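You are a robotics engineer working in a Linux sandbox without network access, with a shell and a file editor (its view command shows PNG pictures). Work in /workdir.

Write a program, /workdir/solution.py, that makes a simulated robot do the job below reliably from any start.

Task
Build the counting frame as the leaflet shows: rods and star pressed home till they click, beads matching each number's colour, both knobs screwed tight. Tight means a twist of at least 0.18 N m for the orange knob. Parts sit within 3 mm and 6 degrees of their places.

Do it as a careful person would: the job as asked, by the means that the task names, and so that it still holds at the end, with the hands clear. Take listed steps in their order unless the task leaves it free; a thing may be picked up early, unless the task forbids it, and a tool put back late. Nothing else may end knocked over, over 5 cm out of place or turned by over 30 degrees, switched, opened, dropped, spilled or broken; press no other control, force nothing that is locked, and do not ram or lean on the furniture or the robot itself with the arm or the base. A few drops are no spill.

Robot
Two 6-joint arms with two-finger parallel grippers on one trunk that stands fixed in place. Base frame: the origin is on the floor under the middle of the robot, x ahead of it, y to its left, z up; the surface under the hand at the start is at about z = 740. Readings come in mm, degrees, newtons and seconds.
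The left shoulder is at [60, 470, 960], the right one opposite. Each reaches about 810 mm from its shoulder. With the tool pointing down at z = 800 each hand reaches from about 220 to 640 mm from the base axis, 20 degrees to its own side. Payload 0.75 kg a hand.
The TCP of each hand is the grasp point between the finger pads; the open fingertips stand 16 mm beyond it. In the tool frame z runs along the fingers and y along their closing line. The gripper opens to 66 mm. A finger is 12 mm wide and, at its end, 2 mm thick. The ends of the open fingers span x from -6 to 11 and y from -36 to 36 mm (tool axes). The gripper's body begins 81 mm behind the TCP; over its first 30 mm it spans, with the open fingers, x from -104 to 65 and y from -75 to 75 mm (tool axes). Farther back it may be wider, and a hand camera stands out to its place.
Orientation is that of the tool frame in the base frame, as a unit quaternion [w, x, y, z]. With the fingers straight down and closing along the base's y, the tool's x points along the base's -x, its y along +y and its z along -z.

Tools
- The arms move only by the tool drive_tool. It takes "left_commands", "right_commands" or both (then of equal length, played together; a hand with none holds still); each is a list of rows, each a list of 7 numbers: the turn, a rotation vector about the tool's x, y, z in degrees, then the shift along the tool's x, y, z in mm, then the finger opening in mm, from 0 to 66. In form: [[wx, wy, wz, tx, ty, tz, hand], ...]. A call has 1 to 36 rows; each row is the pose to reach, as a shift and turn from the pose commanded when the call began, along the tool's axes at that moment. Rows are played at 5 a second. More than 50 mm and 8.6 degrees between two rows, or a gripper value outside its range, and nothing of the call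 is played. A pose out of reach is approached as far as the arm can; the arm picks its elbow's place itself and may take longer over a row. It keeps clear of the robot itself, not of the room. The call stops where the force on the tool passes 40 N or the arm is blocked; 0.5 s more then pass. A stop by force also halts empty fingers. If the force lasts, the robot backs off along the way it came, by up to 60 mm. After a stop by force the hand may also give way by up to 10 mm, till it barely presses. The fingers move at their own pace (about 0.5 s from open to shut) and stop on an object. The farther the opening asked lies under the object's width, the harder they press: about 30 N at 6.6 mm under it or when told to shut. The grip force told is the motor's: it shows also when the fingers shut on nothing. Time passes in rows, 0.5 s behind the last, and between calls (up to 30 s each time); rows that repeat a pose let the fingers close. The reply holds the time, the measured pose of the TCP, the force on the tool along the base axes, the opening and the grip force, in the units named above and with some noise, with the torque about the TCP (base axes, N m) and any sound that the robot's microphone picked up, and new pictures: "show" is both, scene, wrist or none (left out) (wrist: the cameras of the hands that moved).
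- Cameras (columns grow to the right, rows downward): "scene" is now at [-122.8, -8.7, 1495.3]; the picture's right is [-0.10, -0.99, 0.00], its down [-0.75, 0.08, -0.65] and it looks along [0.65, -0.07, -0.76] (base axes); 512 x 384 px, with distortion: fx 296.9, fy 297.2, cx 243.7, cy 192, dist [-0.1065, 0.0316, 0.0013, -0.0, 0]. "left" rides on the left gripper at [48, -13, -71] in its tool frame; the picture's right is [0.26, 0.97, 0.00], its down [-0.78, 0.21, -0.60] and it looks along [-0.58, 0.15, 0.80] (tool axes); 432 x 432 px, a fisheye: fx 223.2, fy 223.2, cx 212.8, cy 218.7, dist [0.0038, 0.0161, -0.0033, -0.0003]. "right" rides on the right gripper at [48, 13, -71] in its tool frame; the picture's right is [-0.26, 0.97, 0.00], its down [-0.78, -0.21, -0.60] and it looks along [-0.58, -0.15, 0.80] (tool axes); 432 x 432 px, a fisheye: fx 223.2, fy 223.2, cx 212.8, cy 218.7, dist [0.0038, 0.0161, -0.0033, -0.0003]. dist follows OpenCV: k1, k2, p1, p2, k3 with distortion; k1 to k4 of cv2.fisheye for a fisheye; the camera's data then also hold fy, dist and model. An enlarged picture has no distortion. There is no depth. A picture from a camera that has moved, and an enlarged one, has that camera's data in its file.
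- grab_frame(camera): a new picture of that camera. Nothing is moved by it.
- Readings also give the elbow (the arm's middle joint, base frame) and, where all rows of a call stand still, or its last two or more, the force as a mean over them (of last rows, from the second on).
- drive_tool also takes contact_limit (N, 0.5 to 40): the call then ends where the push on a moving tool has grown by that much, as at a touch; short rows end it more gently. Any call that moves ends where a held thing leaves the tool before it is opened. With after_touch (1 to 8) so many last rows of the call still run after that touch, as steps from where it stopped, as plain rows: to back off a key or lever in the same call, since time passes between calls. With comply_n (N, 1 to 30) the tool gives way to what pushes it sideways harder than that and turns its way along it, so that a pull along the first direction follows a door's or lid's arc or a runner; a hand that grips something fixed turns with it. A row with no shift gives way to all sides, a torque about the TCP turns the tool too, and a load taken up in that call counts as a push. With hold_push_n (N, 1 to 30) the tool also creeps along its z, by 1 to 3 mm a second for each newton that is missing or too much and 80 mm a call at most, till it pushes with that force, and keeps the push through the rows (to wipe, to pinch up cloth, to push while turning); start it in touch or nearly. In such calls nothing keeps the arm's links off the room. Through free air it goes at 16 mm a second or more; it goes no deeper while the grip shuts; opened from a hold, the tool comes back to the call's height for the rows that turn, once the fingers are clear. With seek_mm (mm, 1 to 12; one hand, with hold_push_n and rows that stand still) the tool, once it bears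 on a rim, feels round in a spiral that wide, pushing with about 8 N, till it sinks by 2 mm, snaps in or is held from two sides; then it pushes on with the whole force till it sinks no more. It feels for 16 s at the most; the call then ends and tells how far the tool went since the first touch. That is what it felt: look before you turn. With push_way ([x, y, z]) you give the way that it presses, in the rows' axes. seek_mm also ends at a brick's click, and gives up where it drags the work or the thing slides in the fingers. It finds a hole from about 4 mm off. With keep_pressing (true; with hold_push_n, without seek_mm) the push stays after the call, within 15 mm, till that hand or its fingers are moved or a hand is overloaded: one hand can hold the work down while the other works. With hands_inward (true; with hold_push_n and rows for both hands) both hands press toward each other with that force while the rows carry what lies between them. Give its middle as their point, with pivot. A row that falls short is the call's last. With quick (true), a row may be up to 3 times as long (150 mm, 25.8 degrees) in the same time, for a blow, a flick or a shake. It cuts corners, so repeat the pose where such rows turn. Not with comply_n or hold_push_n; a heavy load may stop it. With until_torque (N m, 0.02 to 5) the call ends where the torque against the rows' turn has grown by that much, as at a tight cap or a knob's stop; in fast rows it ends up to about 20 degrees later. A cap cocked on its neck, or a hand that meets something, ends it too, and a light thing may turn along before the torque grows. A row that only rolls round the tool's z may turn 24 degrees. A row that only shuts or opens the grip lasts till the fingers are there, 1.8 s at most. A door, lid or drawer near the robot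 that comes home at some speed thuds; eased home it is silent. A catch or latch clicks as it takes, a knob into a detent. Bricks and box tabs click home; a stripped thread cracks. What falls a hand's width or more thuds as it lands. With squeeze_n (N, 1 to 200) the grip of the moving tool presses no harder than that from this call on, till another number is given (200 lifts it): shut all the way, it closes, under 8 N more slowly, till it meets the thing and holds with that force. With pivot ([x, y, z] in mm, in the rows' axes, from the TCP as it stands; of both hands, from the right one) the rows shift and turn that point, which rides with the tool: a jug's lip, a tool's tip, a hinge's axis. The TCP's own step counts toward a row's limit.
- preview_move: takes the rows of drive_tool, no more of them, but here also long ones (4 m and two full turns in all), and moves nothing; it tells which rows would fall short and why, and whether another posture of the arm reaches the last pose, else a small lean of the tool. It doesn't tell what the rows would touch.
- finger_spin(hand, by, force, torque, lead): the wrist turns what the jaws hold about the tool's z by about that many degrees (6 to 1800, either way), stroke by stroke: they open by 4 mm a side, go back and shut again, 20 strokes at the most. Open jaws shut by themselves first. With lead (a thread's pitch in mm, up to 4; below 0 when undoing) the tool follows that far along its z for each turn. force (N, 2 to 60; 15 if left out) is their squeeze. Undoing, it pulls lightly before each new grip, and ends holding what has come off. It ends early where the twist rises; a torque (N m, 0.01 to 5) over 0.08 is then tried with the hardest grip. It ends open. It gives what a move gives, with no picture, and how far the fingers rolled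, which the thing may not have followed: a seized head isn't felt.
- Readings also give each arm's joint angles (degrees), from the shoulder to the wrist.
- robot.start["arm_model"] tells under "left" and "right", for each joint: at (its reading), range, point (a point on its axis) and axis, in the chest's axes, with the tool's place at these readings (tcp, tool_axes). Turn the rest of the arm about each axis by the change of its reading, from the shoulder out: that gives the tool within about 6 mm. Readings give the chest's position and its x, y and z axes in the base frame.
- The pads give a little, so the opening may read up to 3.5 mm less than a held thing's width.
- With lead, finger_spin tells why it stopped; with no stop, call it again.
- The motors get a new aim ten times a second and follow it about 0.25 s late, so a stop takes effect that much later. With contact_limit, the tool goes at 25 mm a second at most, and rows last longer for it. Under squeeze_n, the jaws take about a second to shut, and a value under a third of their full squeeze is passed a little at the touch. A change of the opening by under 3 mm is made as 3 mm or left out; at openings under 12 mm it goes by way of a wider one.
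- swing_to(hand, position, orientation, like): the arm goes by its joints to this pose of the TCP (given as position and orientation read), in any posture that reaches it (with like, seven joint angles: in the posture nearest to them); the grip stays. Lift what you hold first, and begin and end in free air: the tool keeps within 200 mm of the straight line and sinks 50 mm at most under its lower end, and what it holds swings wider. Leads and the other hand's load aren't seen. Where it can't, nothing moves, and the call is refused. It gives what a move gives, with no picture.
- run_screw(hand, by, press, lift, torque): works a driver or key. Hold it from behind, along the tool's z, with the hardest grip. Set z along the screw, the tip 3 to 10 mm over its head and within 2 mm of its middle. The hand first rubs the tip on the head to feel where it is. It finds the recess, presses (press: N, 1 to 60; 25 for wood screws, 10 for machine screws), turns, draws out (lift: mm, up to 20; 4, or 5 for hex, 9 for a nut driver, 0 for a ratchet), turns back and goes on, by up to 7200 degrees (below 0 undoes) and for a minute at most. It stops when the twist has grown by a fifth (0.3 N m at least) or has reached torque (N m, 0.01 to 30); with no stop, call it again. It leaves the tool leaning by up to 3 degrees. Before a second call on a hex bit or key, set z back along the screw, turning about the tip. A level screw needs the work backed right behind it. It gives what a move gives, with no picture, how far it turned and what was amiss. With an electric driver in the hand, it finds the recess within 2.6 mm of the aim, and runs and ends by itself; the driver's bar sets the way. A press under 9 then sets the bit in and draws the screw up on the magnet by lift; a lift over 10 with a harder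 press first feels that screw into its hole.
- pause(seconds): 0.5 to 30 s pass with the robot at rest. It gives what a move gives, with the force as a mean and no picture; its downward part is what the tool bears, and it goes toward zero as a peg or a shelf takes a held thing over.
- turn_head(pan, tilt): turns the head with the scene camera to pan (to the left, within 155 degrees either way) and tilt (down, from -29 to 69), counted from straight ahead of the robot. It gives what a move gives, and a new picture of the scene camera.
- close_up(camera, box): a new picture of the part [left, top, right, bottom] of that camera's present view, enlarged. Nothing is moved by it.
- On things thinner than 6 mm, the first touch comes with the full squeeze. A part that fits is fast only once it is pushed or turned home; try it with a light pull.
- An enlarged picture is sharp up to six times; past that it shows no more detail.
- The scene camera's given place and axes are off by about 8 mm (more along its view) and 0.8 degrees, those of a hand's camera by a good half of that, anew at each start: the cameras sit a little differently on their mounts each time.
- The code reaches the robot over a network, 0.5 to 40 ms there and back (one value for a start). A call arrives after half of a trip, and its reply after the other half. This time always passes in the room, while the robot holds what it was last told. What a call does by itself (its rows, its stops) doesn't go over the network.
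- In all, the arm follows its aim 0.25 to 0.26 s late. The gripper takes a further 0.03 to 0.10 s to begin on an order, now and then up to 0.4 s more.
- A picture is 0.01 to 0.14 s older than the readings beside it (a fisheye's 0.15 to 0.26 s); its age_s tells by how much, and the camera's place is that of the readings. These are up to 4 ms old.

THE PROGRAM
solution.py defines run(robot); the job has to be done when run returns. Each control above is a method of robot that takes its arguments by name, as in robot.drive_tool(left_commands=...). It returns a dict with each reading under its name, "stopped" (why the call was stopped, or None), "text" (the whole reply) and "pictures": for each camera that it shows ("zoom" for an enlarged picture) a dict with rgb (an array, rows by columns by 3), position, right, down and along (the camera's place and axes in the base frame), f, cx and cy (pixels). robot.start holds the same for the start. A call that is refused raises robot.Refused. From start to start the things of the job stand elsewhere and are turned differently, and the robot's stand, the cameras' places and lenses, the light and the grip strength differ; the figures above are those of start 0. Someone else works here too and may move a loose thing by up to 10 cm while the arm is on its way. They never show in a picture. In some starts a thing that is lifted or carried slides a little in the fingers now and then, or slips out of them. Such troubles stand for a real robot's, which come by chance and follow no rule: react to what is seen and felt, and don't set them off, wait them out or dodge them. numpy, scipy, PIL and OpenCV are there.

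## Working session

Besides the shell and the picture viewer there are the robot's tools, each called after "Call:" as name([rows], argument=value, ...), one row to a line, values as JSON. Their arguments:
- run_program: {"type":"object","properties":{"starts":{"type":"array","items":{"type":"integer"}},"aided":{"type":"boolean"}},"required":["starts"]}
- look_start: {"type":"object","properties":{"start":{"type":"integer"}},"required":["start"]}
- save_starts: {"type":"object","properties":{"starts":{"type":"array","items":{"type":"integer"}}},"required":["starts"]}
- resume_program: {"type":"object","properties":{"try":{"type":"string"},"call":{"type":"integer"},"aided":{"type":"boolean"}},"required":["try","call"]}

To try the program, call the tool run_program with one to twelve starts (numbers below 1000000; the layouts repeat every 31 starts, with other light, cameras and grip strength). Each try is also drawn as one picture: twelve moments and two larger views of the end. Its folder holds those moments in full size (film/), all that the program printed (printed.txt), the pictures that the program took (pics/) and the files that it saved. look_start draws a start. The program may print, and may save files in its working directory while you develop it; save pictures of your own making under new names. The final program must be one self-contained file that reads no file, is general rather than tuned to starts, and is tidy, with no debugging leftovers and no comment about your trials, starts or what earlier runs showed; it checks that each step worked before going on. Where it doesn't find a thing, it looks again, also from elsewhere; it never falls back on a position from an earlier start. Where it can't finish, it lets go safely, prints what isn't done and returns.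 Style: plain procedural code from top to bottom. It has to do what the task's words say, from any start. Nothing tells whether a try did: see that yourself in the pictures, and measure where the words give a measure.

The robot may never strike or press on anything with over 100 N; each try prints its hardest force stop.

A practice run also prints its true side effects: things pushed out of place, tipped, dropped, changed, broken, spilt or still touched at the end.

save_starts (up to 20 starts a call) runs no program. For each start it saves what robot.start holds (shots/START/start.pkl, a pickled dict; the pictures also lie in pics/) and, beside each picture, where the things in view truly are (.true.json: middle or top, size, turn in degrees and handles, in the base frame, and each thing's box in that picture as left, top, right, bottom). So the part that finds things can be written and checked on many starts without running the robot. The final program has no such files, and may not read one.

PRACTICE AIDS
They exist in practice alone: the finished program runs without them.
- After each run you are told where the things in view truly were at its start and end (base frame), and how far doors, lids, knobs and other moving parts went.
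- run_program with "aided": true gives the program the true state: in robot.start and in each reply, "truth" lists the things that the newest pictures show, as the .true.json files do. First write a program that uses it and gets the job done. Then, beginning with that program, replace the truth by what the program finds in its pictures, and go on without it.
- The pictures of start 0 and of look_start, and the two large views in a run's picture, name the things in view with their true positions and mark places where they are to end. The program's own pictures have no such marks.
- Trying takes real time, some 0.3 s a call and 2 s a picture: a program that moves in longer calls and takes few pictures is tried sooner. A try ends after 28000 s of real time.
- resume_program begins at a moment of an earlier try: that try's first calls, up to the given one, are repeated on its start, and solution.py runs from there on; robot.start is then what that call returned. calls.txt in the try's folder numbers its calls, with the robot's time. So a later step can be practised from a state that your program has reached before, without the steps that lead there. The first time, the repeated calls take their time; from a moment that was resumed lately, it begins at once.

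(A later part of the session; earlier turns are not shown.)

View /workdir/view/a.png

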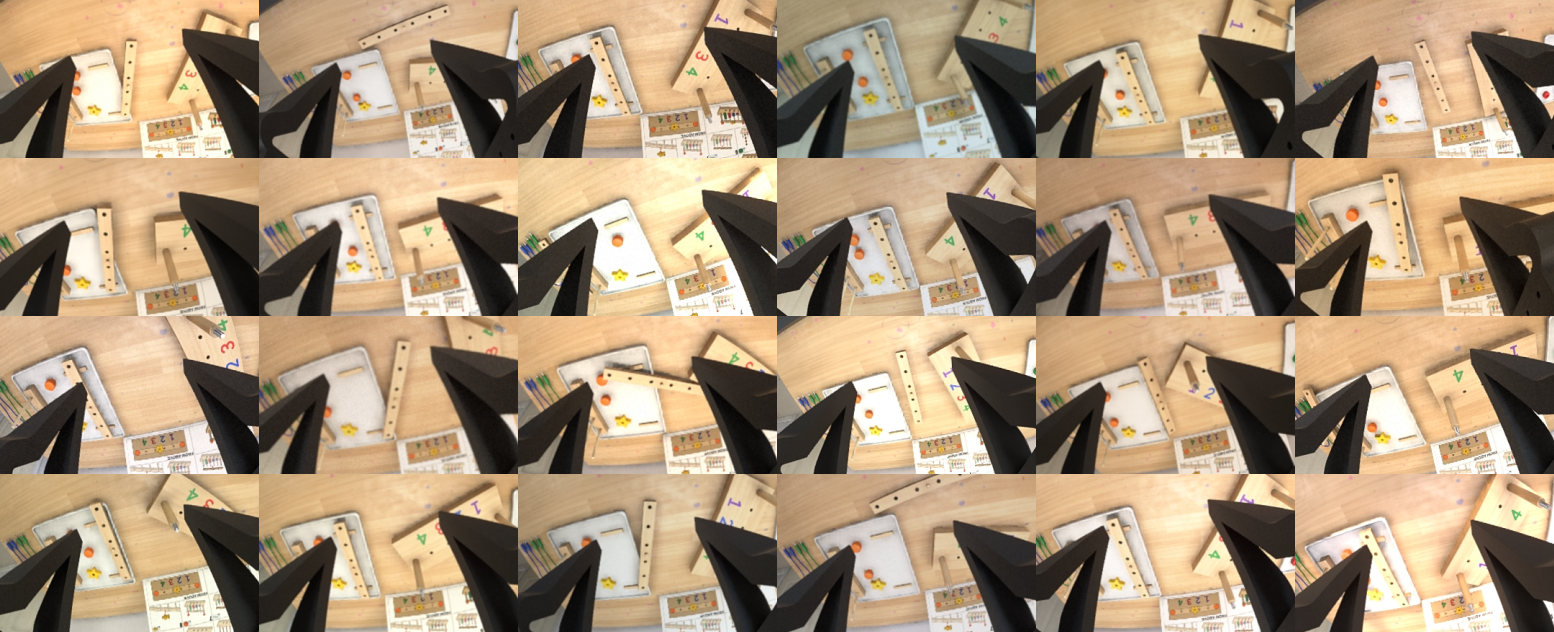

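```bash
cd /workdir; ls; cat lib0.py; cat vis0.py; cat mot0.py
```

```text
cal.pkl
lib0.py
lv.py
mot0.py
pics
runs
shots
solution.py
start0
strokes.pkl
tools
view
vis0.py
x0.pkl
import numpy as np, pickle
from scipy.spatial.transform import Rotation as Rot
np.set_printoptions(precision=2,suppress=True,linewidth=200)
def q2R(q): return Rot.from_quat([q[1],q[2],q[3],q[0]]).as_matrix()
def R2q(R):
    q=Rot.from_matrix(R).as_quat(); return [float(q[3]),float(q[0]),float(q[1]),float(q[2])]
def rv(v): return Rot.from_rotvec(np.radians(v)).as_matrix()
def lg(R): return np.degrees(Rot.from_matrix(R).as_rotvec())
DOWN=np.diag([-1.,1,-1])
def pose(r,h): return np.array(r[h+'_position'],float), q2R(r[h+'_orientation'])
def lookR(h,p,tilt=0,roll=0,az=None):
    s=np.array([60,470 if h=='left' else -470]); d=np.array(p[:2])-s
    a=np.degrees(np.arctan2(d[1],d[0])) if az is None else az
    return rv([0,0,a])@rv([0,-tilt,0])@DOWN@rv([0,0,roll])
def Rx(a): a=np.radians(a);c,s=np.cos(a),np.sin(a); return np.array([[1,0,0],[0,c,-s],[0,s,c]])
def Ry(a): a=np.radians(a);c,s=np.cos(a),np.sin(a); return np.array([[c,0,s],[0,1,0],[-s,0,c]])
def Rz(a): a=np.radians(a);c,s=np.cos(a),np.sin(a); return np.array([[c,-s,0],[s,c,0],[0,0,1]])
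SH={'left':np.array([60.,470,960]),'right':np.array([60.,-470,960])}
def fk(h,a,full=False):
    R0=Rz(a[0]);R1=R0@Ry(a[1]); e=SH[h]+R1@[60,0,300]; R2=R1@Ry(a[2]); w=e+R2[:,2]*300
    R3=R2@Rz(a[3]); R4=R3@Ry(a[4]); R=R4@Rz(a[5]); p=w+R[:,2]*200
    if not full: return p,R
    ax=[R0[:,2],R0[:,1],R0[:,1],R2[:,2],R3[:,1],R[:,2]]; o=[SH[h],SH[h],e,w,w,w]
    J=np.array([np.r_[np.cross(x,p-q),x] for x,q in zip(ax,o)]).T
    return p,R,e,w,J
def ik(h,p,R):
    w=p-R[:,2]*200-SH[h]; a0=np.degrees(np.arctan2(w[1],w[0])); r=np.hypot(w[0],w[1]); d=np.hypot(r,w[2]); L=np.hypot(60,300); b=np.degrees(np.arctan2(60,300))
    c=(d*d-L*L-300**2)/(2*L*300)
    if abs(c)>1: return None
    k=np.arccos(c); a1=np.degrees(np.arctan2(r,w[2])-np.arctan2(300*np.sin(k),L+300*np.cos(k)))-b; a2=np.degrees(k)+b
    M=(Rz(a0)@Ry(a1+a2)).T@R
    return np.array([a0,a1,a2,np.degrees(np.arctan2(M[1,2],M[0,2])),np.degrees(np.arccos(M[2,2])),np.degrees(np.arctan2(M[2,1],-M[2,0]))])
def joints(r,h):
    j=np.array(r[h+'_joint angles'],float)[[0,1,3,4,5,6]]
    return j*([-1,1,1,-1,1,-1] if h=='left' else 1)
def row(C,T,g):
    return [float(x) for x in (*lg(C[1].T@T[1]),*(C[1].T@(T[0]-C[0])),g)]
def slim(r): return {k:v for k,v in r.items() if k not in('text',)}
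def jread(r,h):
    p,R=pose(r,h); el=np.array(r[h+'_elbow'],float); a=joints(r,h); a0=a.copy()
    for _ in range(2):
        P,Q,e,w,J=fk(h,a,True); J=J*np.pi/180
        Je=np.zeros((3,6)); Je[:,0]=np.cross(J[3:,0],e-SH[h]); Je[:,1]=np.cross(J[3:,1],e-SH[h])
        A=np.vstack([J[:3]/0.1,J[3:]/0.0008,Je/0.1,np.eye(6)/0.15])
        b=np.r_[(p-P)/0.1,np.radians(lg(R@Q.T))/0.0008,(el-e)/0.1,(a0-a)/0.15]
        d=np.linalg.lstsq(A,b,rcond=None)[0]; a=a+d
    return a
CAMP={'left':np.array([48.,-13,-71]),'right':np.array([48.,13,-71])}
LIM=np.array([[-170,170],[-100,68],[14,170],[-170,170],[-100,122],[-170,170]])
def ok(a): return a is not None and (a>LIM[:,0]).all() and (a<LIM[:,1]).all()
def aim(h,target,dist,R):
    c=CAMP[h]; return np.array(target,float)+R@(c/np.linalg.norm(c))*dist-R@c
import cv2, json
from scipy.optimize import least_squares
def mkcam(p):
    return dict(img=p['rgb'],c=np.array(p['position'],float),R=Rot.from_matrix(np.array([p['right'],p['down'],p['along']],float).T).as_matrix(),f=np.array([p['f'],p.get('fy',p['f'])],float),pp=np.array([p['cx'],p['cy']],float),model=p.get('model','pin'),k=p.get('dist'))
def loadcam(f):
    p=json.load(open(f[:-4]+'.json')); p['rgb']=cv2.imread(f)[:,:,::-1].copy(); return mkcam(p)
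def project(cam,X):
    Y=(np.asarray(X,float)-cam['c'])@cam['R']; xy=Y[...,:2]; z=Y[...,2:]
    if cam['model']=='fisheye':
        r=np.linalg.norm(xy,axis=-1,keepdims=True)+1e-9; t=np.arctan2(r,z); t2=t*t; k=cam['k']
        m=xy/r*t*(1+t2*(k[0]+t2*(k[1]+t2*(k[2]+t2*k[3]))))
    else:
        m=xy/np.maximum(z,1e-3)
        if cam['model']=='radial':
            k=cam['k']; x,y=m[...,:1],m[...,1:]; r2=np.minimum(x*x+y*y,2)
            m=m*(1+r2*(k[0]+r2*(k[1]+r2*k[4])))+np.concatenate([2*k[2]*x*y+k[3]*(r2+2*x*x),k[2]*(r2+2*y*y)+2*k[3]*x*y],-1)
    return m*cam['f']+cam['pp']
def rays(cam,uv):
    m=(np.asarray(uv,float).reshape(-1,2)-cam['pp'])/cam['f']
    if cam['model']=='fisheye':
        d=np.linalg.norm(m,axis=1)+1e-12; t=d.copy(); k=cam['k']
        for _ in range(8): t2=t*t; t=d/(1+t2*(k[0]+t2*(k[1]+t2*(k[2]+t2*k[3]))))
        v=np.c_[m/d[:,None]*np.sin(t)[:,None],np.cos(t)]
    else:
        if cam['model']=='radial': m=cv2.undistortPoints(m[:,None],np.eye(3),np.array(cam['k'],float))[:,0]
        v=np.c_[m,np.ones(len(m))]; v/=np.linalg.norm(v,axis=1)[:,None]
    return v@cam['R'].T
def onplane(cam,uv,z):
    d=rays(cam,uv); return cam['c']+d*((z-cam['c'][2])/d[:,2])[:,None]
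def moved(cam,x):
    c=dict(cam); c['c']=cam['c']+x[:3]; c['R']=rv(x[3:6])@cam['R']; return c
def rectify(cam,o,R,ur,vr,s):
    u,v=np.meshgrid(np.arange(ur[0],ur[1],s),np.arange(vr[1],vr[0],-s)); uv=project(cam,o+u[...,None]*R[:,0]+v[...,None]*R[:,1]).astype(np.float32)
    return cv2.remap(cam['img'],uv[...,0],uv[...,1],cv2.INTER_CUBIC)
HUES={'purple':(255,305,0.30),'blue':(200,245,0.35),'red':(345,372,0.55),'green':(85,165,0.30),'orange':(12,30,0.72),'yellow':(36,58,0.66)}
def hsv(img): return cv2.cvtColor(np.ascontiguousarray(img,np.float32)/255,cv2.COLOR_RGB2HSV)
def hue_mask(h,name):
    lo,hi,s=HUES[name]; return ((h[...,0]-lo)%360<hi-lo)&(h[...,1]>s)&(h[...,2]>0.12)
def blobs(mask,amin=6):
    n,l,st,ce=cv2.connectedComponentsWithStats(mask.astype(np.uint8)); k=np.nonzero(st[1:,4]>=amin)[0]+1
    return ce[k],st[k,4]
def sample(img,uv):
    uv=uv.astype(np.float32); return cv2.remap(img,uv[...,0],uv[...,1],cv2.INTER_LINEAR,borderMode=cv2.BORDER_REPLICATE)
def segdist(P,line):
    A=line[:-1];D=line[1:]-A; t=np.clip(((P[:,None]-A)*D).sum(2)/(D*D).sum(1),0,1)
    return np.linalg.norm(P[:,None]-A-t[...,None]*D,axis=2).min(1)
def outline(lines,r,step=2.0):
    P=[];N=[]
    for L in lines:
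        for a,b in zip(L[:-1],L[1:]):
            d=b-a; l=np.linalg.norm(d); n=np.array([-d[1],d[0]])/l; k=max(1,int(round(l/step)))
            for t in (np.arange(k)+.5)/k: P+=[a+t*d+n*r,a+t*d-n*r]; N+=[n,-n]
        for a in L:
            for t in np.arange(8)*np.pi/4+0.2: n=np.array([np.cos(t),np.sin(t)]); P.append(a+n*r); N.append(n)
    P=np.array(P);N=np.array(N); k=np.min([segdist(P+N*0.8,L) for L in lines],axis=0)>r+0.79
    return P[k],N[k]
def flat(P,N,z=0):
    o=np.zeros((len(P),1)); return np.c_[P,o+z],np.c_[N,o],np.c_[-N[:,1],N[:,0],o]
def circle(c,r,n=24):
    t=np.arange(n)*2*np.pi/n; N=np.c_[np.cos(t),np.sin(t)]; return flat(np.array(c[:2])+r*N,N,c[2])
def search(cam,P,N,T,w,reach):
    """For edge points P (outward N, tangent T): pixel of the best edge along the normal, the normal, the edge's strength, colours inside/outside."""
    uv=project(cam,P); t=project(cam,P+T*0.2)-uv; t/=np.linalg.norm(t,axis=1)[:,None]+1e-9; n=np.c_[-t[:,1],t[:,0]]
    n*=np.sign(((project(cam,P+N*0.2)-uv)*n).sum(1))[:,None]
    s=np.arange(-reach-2,reach+2.1,0.5); G=uv[:,None]+s[:,None]*n[:,None]
    if 'fl' not in cam: cam['fl']=cv2.GaussianBlur(cam['img'].astype(np.float32),(0,0),0.6)
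    pr=sum(sample(cam['fl'],G+k*t[:,None]) for k in(-1,0,1))/3
    g=(pr[:,4:]-pr[:,:-4]); s=s[2:-2]
    sc=np.where(np.abs(w).sum(1)[:,None]>0,(g*w[:,None]).sum(2),np.linalg.norm(g,axis=2))
    i=np.argmax((sc*np.exp(-0.5*(s/(reach+1))**2))[:,1:-1],1)+1; k=np.arange(len(P))
    for _ in range(2): i=np.clip(i+np.argmax(np.c_[sc[k,i-1],sc[k,i],sc[k,i+1]],1)-1,1,len(s)-2)
    a,b,c=sc[k,i-1],sc[k,i],sc[k,i+1]; d=s[i]+0.25*(a-c)/np.minimum(a-2*b+c,-1e-6)
    H,W=cam['img'].shape[:2]; good=(b>=a)&(b>=c)&(uv>3).all(1)&(uv<[W-4,H-4]).all(1)
    d=np.where(good,d,0); e=uv+d[:,None]*n
    return e,n,b*good,sample(cam['fl'],(e-1.5*n)[None])[0],sample(cam['fl'],(e+2*n)[None])[0]
class Arm: pass
def mk(robot):
    S={h:dict(cmd=None,g=66.) for h in('left','right')}
    def swing(h,P,R):
        r=robot.swing_to(hand=h,position=list(map(float,P)),orientation=R2q(R)); S[h]['cmd']=(np.array(P,float),R); return r
    def line(h,P,R=None,g=None,v=25,w=6,hold=1,**kw):
        C=S[h]['cmd']; R=C[1] if R is None else R; P=np.array(P,float); g=S[h]['g'] if g is None else g; S[h]['g']=g
        d=lg(R@C[1].T); n=int(max(1,np.ceil(np.linalg.norm(P-C[0])/v),np.ceil(np.linalg.norm(d)/w)))
        rows=[row(C,(C[0]+(P-C[0])*t,rv(d*t)@C[1]),g) for t in (np.arange(n)+1)/n]; rows+=rows[-1:]*hold
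        r=robot.drive_tool(**{h+'_commands':rows},**kw); S[h]['cmd']=(P,R); p,Q=pose(r,h)
        print(h,'t',r['clock'],'p',p,'dp',p-P,'dR',lg(Q@R.T),'F',r[h+'_ft_force'],'op',r[h+'_opening'],r[h+'_grasp_force'],r['stopped'],[l for l in r['text'].split('\n') if not l.startswith(('left_','right_','chest','head','clock','left j','right j'))])
        return r
    return S,swing,line
```

View /workdir/start0/pics/000_scene.png

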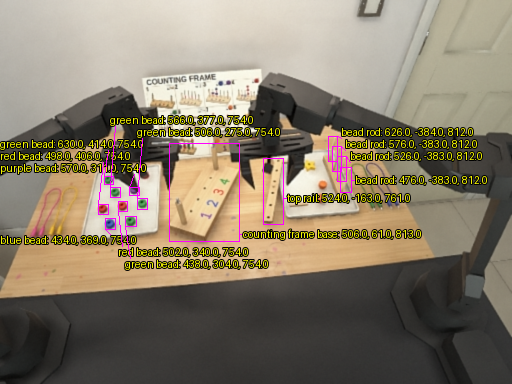

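```bash
cd /workdir; ls runs; ls runs/003_start0/pics | head -50; cat tools/grid.py; cat solution.py; cat shots/0/*.true.json | head -60; ls shots/0 shots/0/*
```

```text
002_start1
003_start0
005_start0
006_start0
006_start1
007_start0
008_start0
009_start0
010_start0
011_start0
000_left.json
000_left.png
000_right.json
000_right.png
000_scene.json
000_scene.png
003_scene.json
003_scene.png
004_zoom.json
004_zoom.png
005_zoom.json
005_zoom.png
006_zoom.json
006_zoom.png
007_zoom.json
007_zoom.png
008_zoom.json
008_zoom.png
009_zoom.json
009_zoom.png
010_zoom.json
010_zoom.png
011_zoom.json
011_zoom.png
import sys, cv2, numpy as np
out=sys.argv[1]; cols=int(sys.argv[2]); sc=float(sys.argv[3]); fs=sys.argv[4:]
ims=[cv2.imread(f) for f in fs]
H=max(i.shape[0] for i in ims); W=max(i.shape[1] for i in ims)
t=[]
for f,i in zip(fs,ims):
    c=np.zeros((H,W,3),np.uint8); c[:i.shape[0],:i.shape[1]]=i
    c=cv2.resize(c,None,fx=sc,fy=sc,interpolation=cv2.INTER_CUBIC if sc>1 else cv2.INTER_AREA)
    cv2.putText(c,f.split('/')[-1][:-4],(3,14),0,0.5,(0,0,0),3); cv2.putText(c,f.split('/')[-1][:-4],(3,14),0,0.5,(0,255,255),1)
    t.append(c)
while len(t)%cols: t.append(np.zeros_like(t[0]))
cv2.imwrite(out,np.vstack([np.hstack(t[i:i+cols]) for i in range(0,len(t),cols)]))
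import numpy as np, pickle
from scipy.spatial.transform import Rotation as Rot
np.set_printoptions(precision=2,suppress=True,linewidth=200)
def q2R(q): return Rot.from_quat([q[1],q[2],q[3],q[0]]).as_matrix()
def R2q(R):
    q=Rot.from_matrix(R).as_quat(); return [float(q[3]),float(q[0]),float(q[1]),float(q[2])]
def rv(v): return Rot.from_rotvec(np.radians(v)).as_matrix()
def lg(R): return np.degrees(Rot.from_matrix(R).as_rotvec())
DOWN=np.diag([-1.,1,-1])
def pose(r,h): return np.array(r[h+'_position'],float), q2R(r[h+'_orientation'])
def lookR(h,p,tilt=0,roll=0,az=None):
    s=np.array([60,470 if h=='left' else -470]); d=np.array(p[:2])-s
    a=np.degrees(np.arctan2(d[1],d[0])) if az is None else az
    return rv([0,0,a])@rv([0,-tilt,0])@DOWN@rv([0,0,roll])
def Rx(a): a=np.radians(a);c,s=np.cos(a),np.sin(a); return np.array([[1,0,0],[0,c,-s],[0,s,c]])
def Ry(a): a=np.radians(a);c,s=np.cos(a),np.sin(a); return np.array([[c,0,s],[0,1,0],[-s,0,c]])
def Rz(a): a=np.radians(a);c,s=np.cos(a),np.sin(a); return np.array([[c,-s,0],[s,c,0],[0,0,1]])
SH={'left':np.array([60.,470,960]),'right':np.array([60.,-470,960])}
def fk(h,a,full=False):
    R0=Rz(a[0]);R1=R0@Ry(a[1]); e=SH[h]+R1@[60,0,300]; R2=R1@Ry(a[2]); w=e+R2[:,2]*300
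    R3=R2@Rz(a[3]); R4=R3@Ry(a[4]); R=R4@Rz(a[5]); p=w+R[:,2]*200
    if not full: return p,R
    ax=[R0[:,2],R0[:,1],R0[:,1],R2[:,2],R3[:,1],R[:,2]]; o=[SH[h],SH[h],e,w,w,w]
    J=np.array([np.r_[np.cross(x,p-q),x] for x,q in zip(ax,o)]).T
    return p,R,e,w,J
def ik(h,p,R):
    w=p-R[:,2]*200-SH[h]; a0=np.degrees(np.arctan2(w[1],w[0])); r=np.hypot(w[0],w[1]); d=np.hypot(r,w[2]); L=np.hypot(60,300); b=np.degrees(np.arctan2(60,300))
    c=(d*d-L*L-300**2)/(2*L*300)
    if abs(c)>1: return None
    k=np.arccos(c); a1=np.degrees(np.arctan2(r,w[2])-np.arctan2(300*np.sin(k),L+300*np.cos(k)))-b; a2=np.degrees(k)+b
    M=(Rz(a0)@Ry(a1+a2)).T@R
    return np.array([a0,a1,a2,np.degrees(np.arctan2(M[1,2],M[0,2])),np.degrees(np.arccos(M[2,2])),np.degrees(np.arctan2(M[2,1],-M[2,0]))])
def joints(r,h):
    j=np.array(r[h+'_joint angles'],float)[[0,1,3,4,5,6]]
    return j*([-1,1,1,-1,1,-1] if h=='left' else 1)
def row(C,T,g):
    return [float(x) for x in (*lg(C[1].T@T[1]),*(C[1].T@(T[0]-C[0])),g)]
def slim(r): return {k:v for k,v in r.items() if k not in('text',)}
def jread(r,h):
    p,R=pose(r,h); el=np.array(r[h+'_elbow'],float); a=joints(r,h); a0=a.copy()
    for _ in range(2):
        P,Q,e,w,J=fk(h,a,True); J=J*np.pi/180
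        Je=np.zeros((3,6)); Je[:,0]=np.cross(J[3:,0],e-SH[h]); Je[:,1]=np.cross(J[3:,1],e-SH[h])
        A=np.vstack([J[:3]/0.1,J[3:]/0.0008,Je/0.1,np.eye(6)/0.15])
        b=np.r_[(p-P)/0.1,np.radians(lg(R@Q.T))/0.0008,(el-e)/0.1,(a0-a)/0.15]
        d=np.linalg.lstsq(A,b,rcond=None)[0]; a=a+d
    return a
CAMP={'left':np.array([48.,-13,-71]),'right':np.array([48.,13,-71])}
LIM=np.array([[-170,170],[-100,68],[14,170],[-170,170],[-100,122],[-170,170]])
def ok(a): return a is not None and (a>LIM[:,0]).all() and (a<LIM[:,1]).all()
def aim(h,target,dist,R):
    c=CAMP[h]; return np.array(target,float)+R@(c/np.linalg.norm(c))*dist-R@c
def run(robot):
    D=[];E=[]; rng=np.random.default_rng(0)
    h='left'
    P=np.array([320,0,900.]); R0=lookR(h,P,25); a=ik(h,P,R0)
    r=robot.swing_to(hand=h,position=list(map(float,P)),orientation=R2q(R0)); C=(P,R0)
    bias=np.array([0,1.5,.33,0,.05,0]); band=np.array([.15,1.2,.42,.2,.28,.15])
    q=jread(r,h)
    for k in range(240):
        mode=k%3
        sg=np.where(rng.random(6)<0.5-(q-a)*0.15,1,-1); u=sg*(band+rng.uniform(-.1,.7,6))
        if k>=120: u*=(np.arange(6)==[0,2,4,1][k//3%4])
        b=q-bias+u; c=q-bias
        seq=[[b,c],[b,b,c+0.3*sg*(u!=0)],[b,b]][mode]
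        r=robot.drive_tool(left_commands=[row(C,fk(h,x),66) for x in seq]); C=fk(h,seq[-1]); q2=jread(r,h); D.append((mode,u,q,q2)); q=q2
    for P,tilt in (([320,150,775.],0),([320,0,775.],30),([300,330,775.],0)):
        P=np.array(P); R0=lookR(h,P,tilt)
        r=robot.swing_to(hand=h,position=list(map(float,P+[0,0,150])),orientation=R2q(R0)); C=(P+[0,0,150],R0)
        rows=[row(C,(P+[0,0,150-15*i],R0),0) for i in range(1,11)]; r=robot.drive_tool(left_commands=rows); C=(P,R0); a=ik(h,P,R0)
        J=fk(h,a,True)[4]; K=np.array([80,130,150,20,25,10.])*np.pi/180
        for F in list(range(0,45,4))+list(range(44,-10,-8)):
            b=ik(h,P-[0,0,min(F,8)*2.5],R0)+J[:3].T@[0,0,-max(F-8,0)/1000]/K
            r=robot.drive_tool(left_commands=[row(C,fk(h,b),0)]*3); C=fk(h,b); q=jread(r,h); E.append((b,q,r[h+'_ft_force'],r[h+'_moment']))
            if r['stopped']: print(r['stopped']); C=pose(r,h); break
        r=robot.drive_tool(left_commands=[row(C,(C[0]+[0,0,20*i],C[1]),0) for i in range(1,8)])
    pickle.dump((D,E),open('d1.pkl','wb'))
shots/0/start.pkl

shots/0:
pics
start.pkl

shots/0/pics:
000_left.json
000_left.png
000_left.true.json
000_right.json
000_right.png
000_right.true.json
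000_scene.json
000_scene.png
000_scene.true.jsoncat: 'shots/0/*.true.json': No such file or directory
```

```bash
cd /workdir; python3 tools/grid.py view/a.png 3 1 runs/003_start0/pics/003_scene.png runs/003_start0/pics/0{04,05,06,07,08,09,10,11}_zoom.png; cat shots/0/pics/000_scene.true.json | head -c 1800; echo; cat shots/0/pics/000_right.true.json | head -c 3000
```

```text
{"time_s": 0.0, "things": [{"name": "counting frame base", "centre": [506.0, 61.0, 813.0], "size": [290.0, 120.0, 147.0], "yaw": -25.0, "tilt": 0, "foot_top_z": [740.0, 887.0], "box": [169, 143, 239, 241]}, {"name": "purple bead", "centre": [570.0, 311.0, 754.0], "size": [30.0, 30.0, 18.0], "yaw": -87.0, "tilt": 0, "foot_top_z": [745.0, 763.0], "box": [129, 187, 139, 195]}, {"name": "blue bead", "centre": [434.0, 369.0, 754.0], "size": [30.0, 30.0, 18.0], "yaw": -87.0, "tilt": 0, "foot_top_z": [745.0, 763.0], "box": [105, 218, 115, 229]}, {"name": "blue bead", "centre": [634.0, 348.0, 754.0], "size": [30.0, 30.0, 18.0], "yaw": -87.0, "tilt": 0, "foot_top_z": [745.0, 763.0]}, {"name": "red bead", "centre": [502.0, 340.0, 754.0], "size": [30.0, 30.0, 18.0], "yaw": -87.0, "tilt": 0, "foot_top_z": [745.0, 763.0], "box": [118, 201, 127, 211]}, {"name": "red bead", "centre": [638.0, 282.0, 754.0], "size": [30.0, 30.0, 18.0], "yaw": -87.0, "tilt": 0, "foot_top_z": [745.0, 763.0]}, {"name": "red bead", "centre": [498.0, 406.0, 754.0], "size": [30.0, 30.0, 18.0], "yaw": -87.0, "tilt": 0, "foot_top_z": [745.0, 763.0], "box": [98, 204, 108, 214]}, {"name": "green bead", "centre": [438.0, 304.0, 754.0], "size": [30.0, 30.0, 18.0], "yaw": -87.0, "tilt": 0, "foot_top_z": [745.0, 763.0], "box": [125, 216, 136, 226]}, {"name": "green bead", "centre": [630.0, 414.0, 754.0], "size": [30.0, 30.0, 18.0], "yaw": -87.0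, "tilt": 0, "foot_top_z": [745.0, 763.0], "box": [104, 176, 113, 184]}, {"name": "green bead", "centre": [506.0, 275.0, 754.0], "size": [30.0, 30.0, 18.0], "yaw": -87.0, "tilt": 0, "foot_top_z": [745.0, 763.0], "box": [137, 198, 147, 209]}, {"name": "green bead", "centre": [566.0, 377.0, 754.0], "size": [30.0, 30.0, 18.0], "yaw": -87.0, "tilt": 0, "foot_top_z": [745.0, 763.0],
{"time_s": 0.0, "things": [{"name": "counting frame base", "centre": [506.0, 61.0, 813.0], "size": [290.0, 120.0, 147.0], "yaw": -25.0, "tilt": 0, "foot_top_z": [740.0, 887.0], "box": [267, 120, 378, 296]}, {"name": "purple bead", "centre": [570.0, 311.0, 754.0], "size": [30.0, 30.0, 18.0], "yaw": -87.0, "tilt": 0, "foot_top_z": [745.0, 763.0]}, {"name": "blue bead", "centre": [434.0, 369.0, 754.0], "size": [30.0, 30.0, 18.0], "yaw": -87.0, "tilt": 0, "foot_top_z": [745.0, 763.0], "box": [426, 148, 440, 166]}, {"name": "blue bead", "centre": [634.0, 348.0, 754.0], "size": [30.0, 30.0, 18.0], "yaw": -87.0, "tilt": 0, "foot_top_z": [745.0, 763.0]}, {"name": "red bead", "centre": [502.0, 340.0, 754.0], "size": [30.0, 30.0, 18.0], "yaw": -87.0, "tilt": 0, "foot_top_z": [745.0, 763.0]}, {"name": "red bead", "centre": [638.0, 282.0, 754.0], "size": [30.0, 30.0, 18.0], "yaw": -87.0, "tilt": 0, "foot_top_z": [745.0, 763.0]}, {"name": "red bead", "centre": [498.0, 406.0, 754.0], "size": [30.0, 30.0, 18.0], "yaw": -87.0, "tilt": 0, "foot_top_z": [745.0, 763.0], "box": [433, 172, 442, 178]}, {"name": "green bead", "centre": [438.0, 304.0, 754.0], "size": [30.0, 30.0, 18.0], "yaw": -87.0, "tilt": 0, "foot_top_z": [745.0, 763.0], "box": [407, 151, 422, 169]}, {"name": "green bead", "centre": [630.0, 414.0, 754.0], "size": [30.0, 30.0, 18.0], "yaw": -87.0, "tilt": 0, "foot_top_z": [745.0, 763.0]}, {"name": "green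 bead", "centre": [506.0, 275.0, 754.0], "size": [30.0, 30.0, 18.0], "yaw": -87.0, "tilt": 0, "foot_top_z": [745.0, 763.0]}, {"name": "green bead", "centre": [566.0, 377.0, 754.0], "size": [30.0, 30.0, 18.0], "yaw": -87.0, "tilt": 0, "foot_top_z": [745.0, 763.0]}, {"name": "top rail", "centre": [524.0, -163.0, 761.0], "size": [270.0, 28.0, 21.0], "yaw": -17.0, "tilt": 12, "foot_top_z": [740.0, 782.0], "box": [208, 166, 230, 273]}, {"name": "bead rod", "centre": [476.0, -383.0, 812.0], "size": [8.0, 8.0, 126.0], "yaw": -90.0, "tilt": 0, "foot_top_z": [749.0, 875.0]}, {"name": "bead rod", "centre": [526.0, -383.0, 812.0], "size": [8.0, 8.0, 126.0], "yaw": -90.0, "tilt": 0, "foot_top_z": [749.0, 875.0]}, {"name": "bead rod", "centre": [576.0, -383.0, 812.0], "size": [8.0, 8.0, 126.0], "yaw": -90.0, "tilt": 0, "foot_top_z": [749.0, 875.0]}, {"name": "bead rod", "centre": [626.0, -384.0, 812.0], "size": [8.0, 8.0, 126.0], "yaw": -90.0, "tilt": 0, "foot_top_z": [749.0, 875.0], "box": [131, 271, 149, 308]}]}
```

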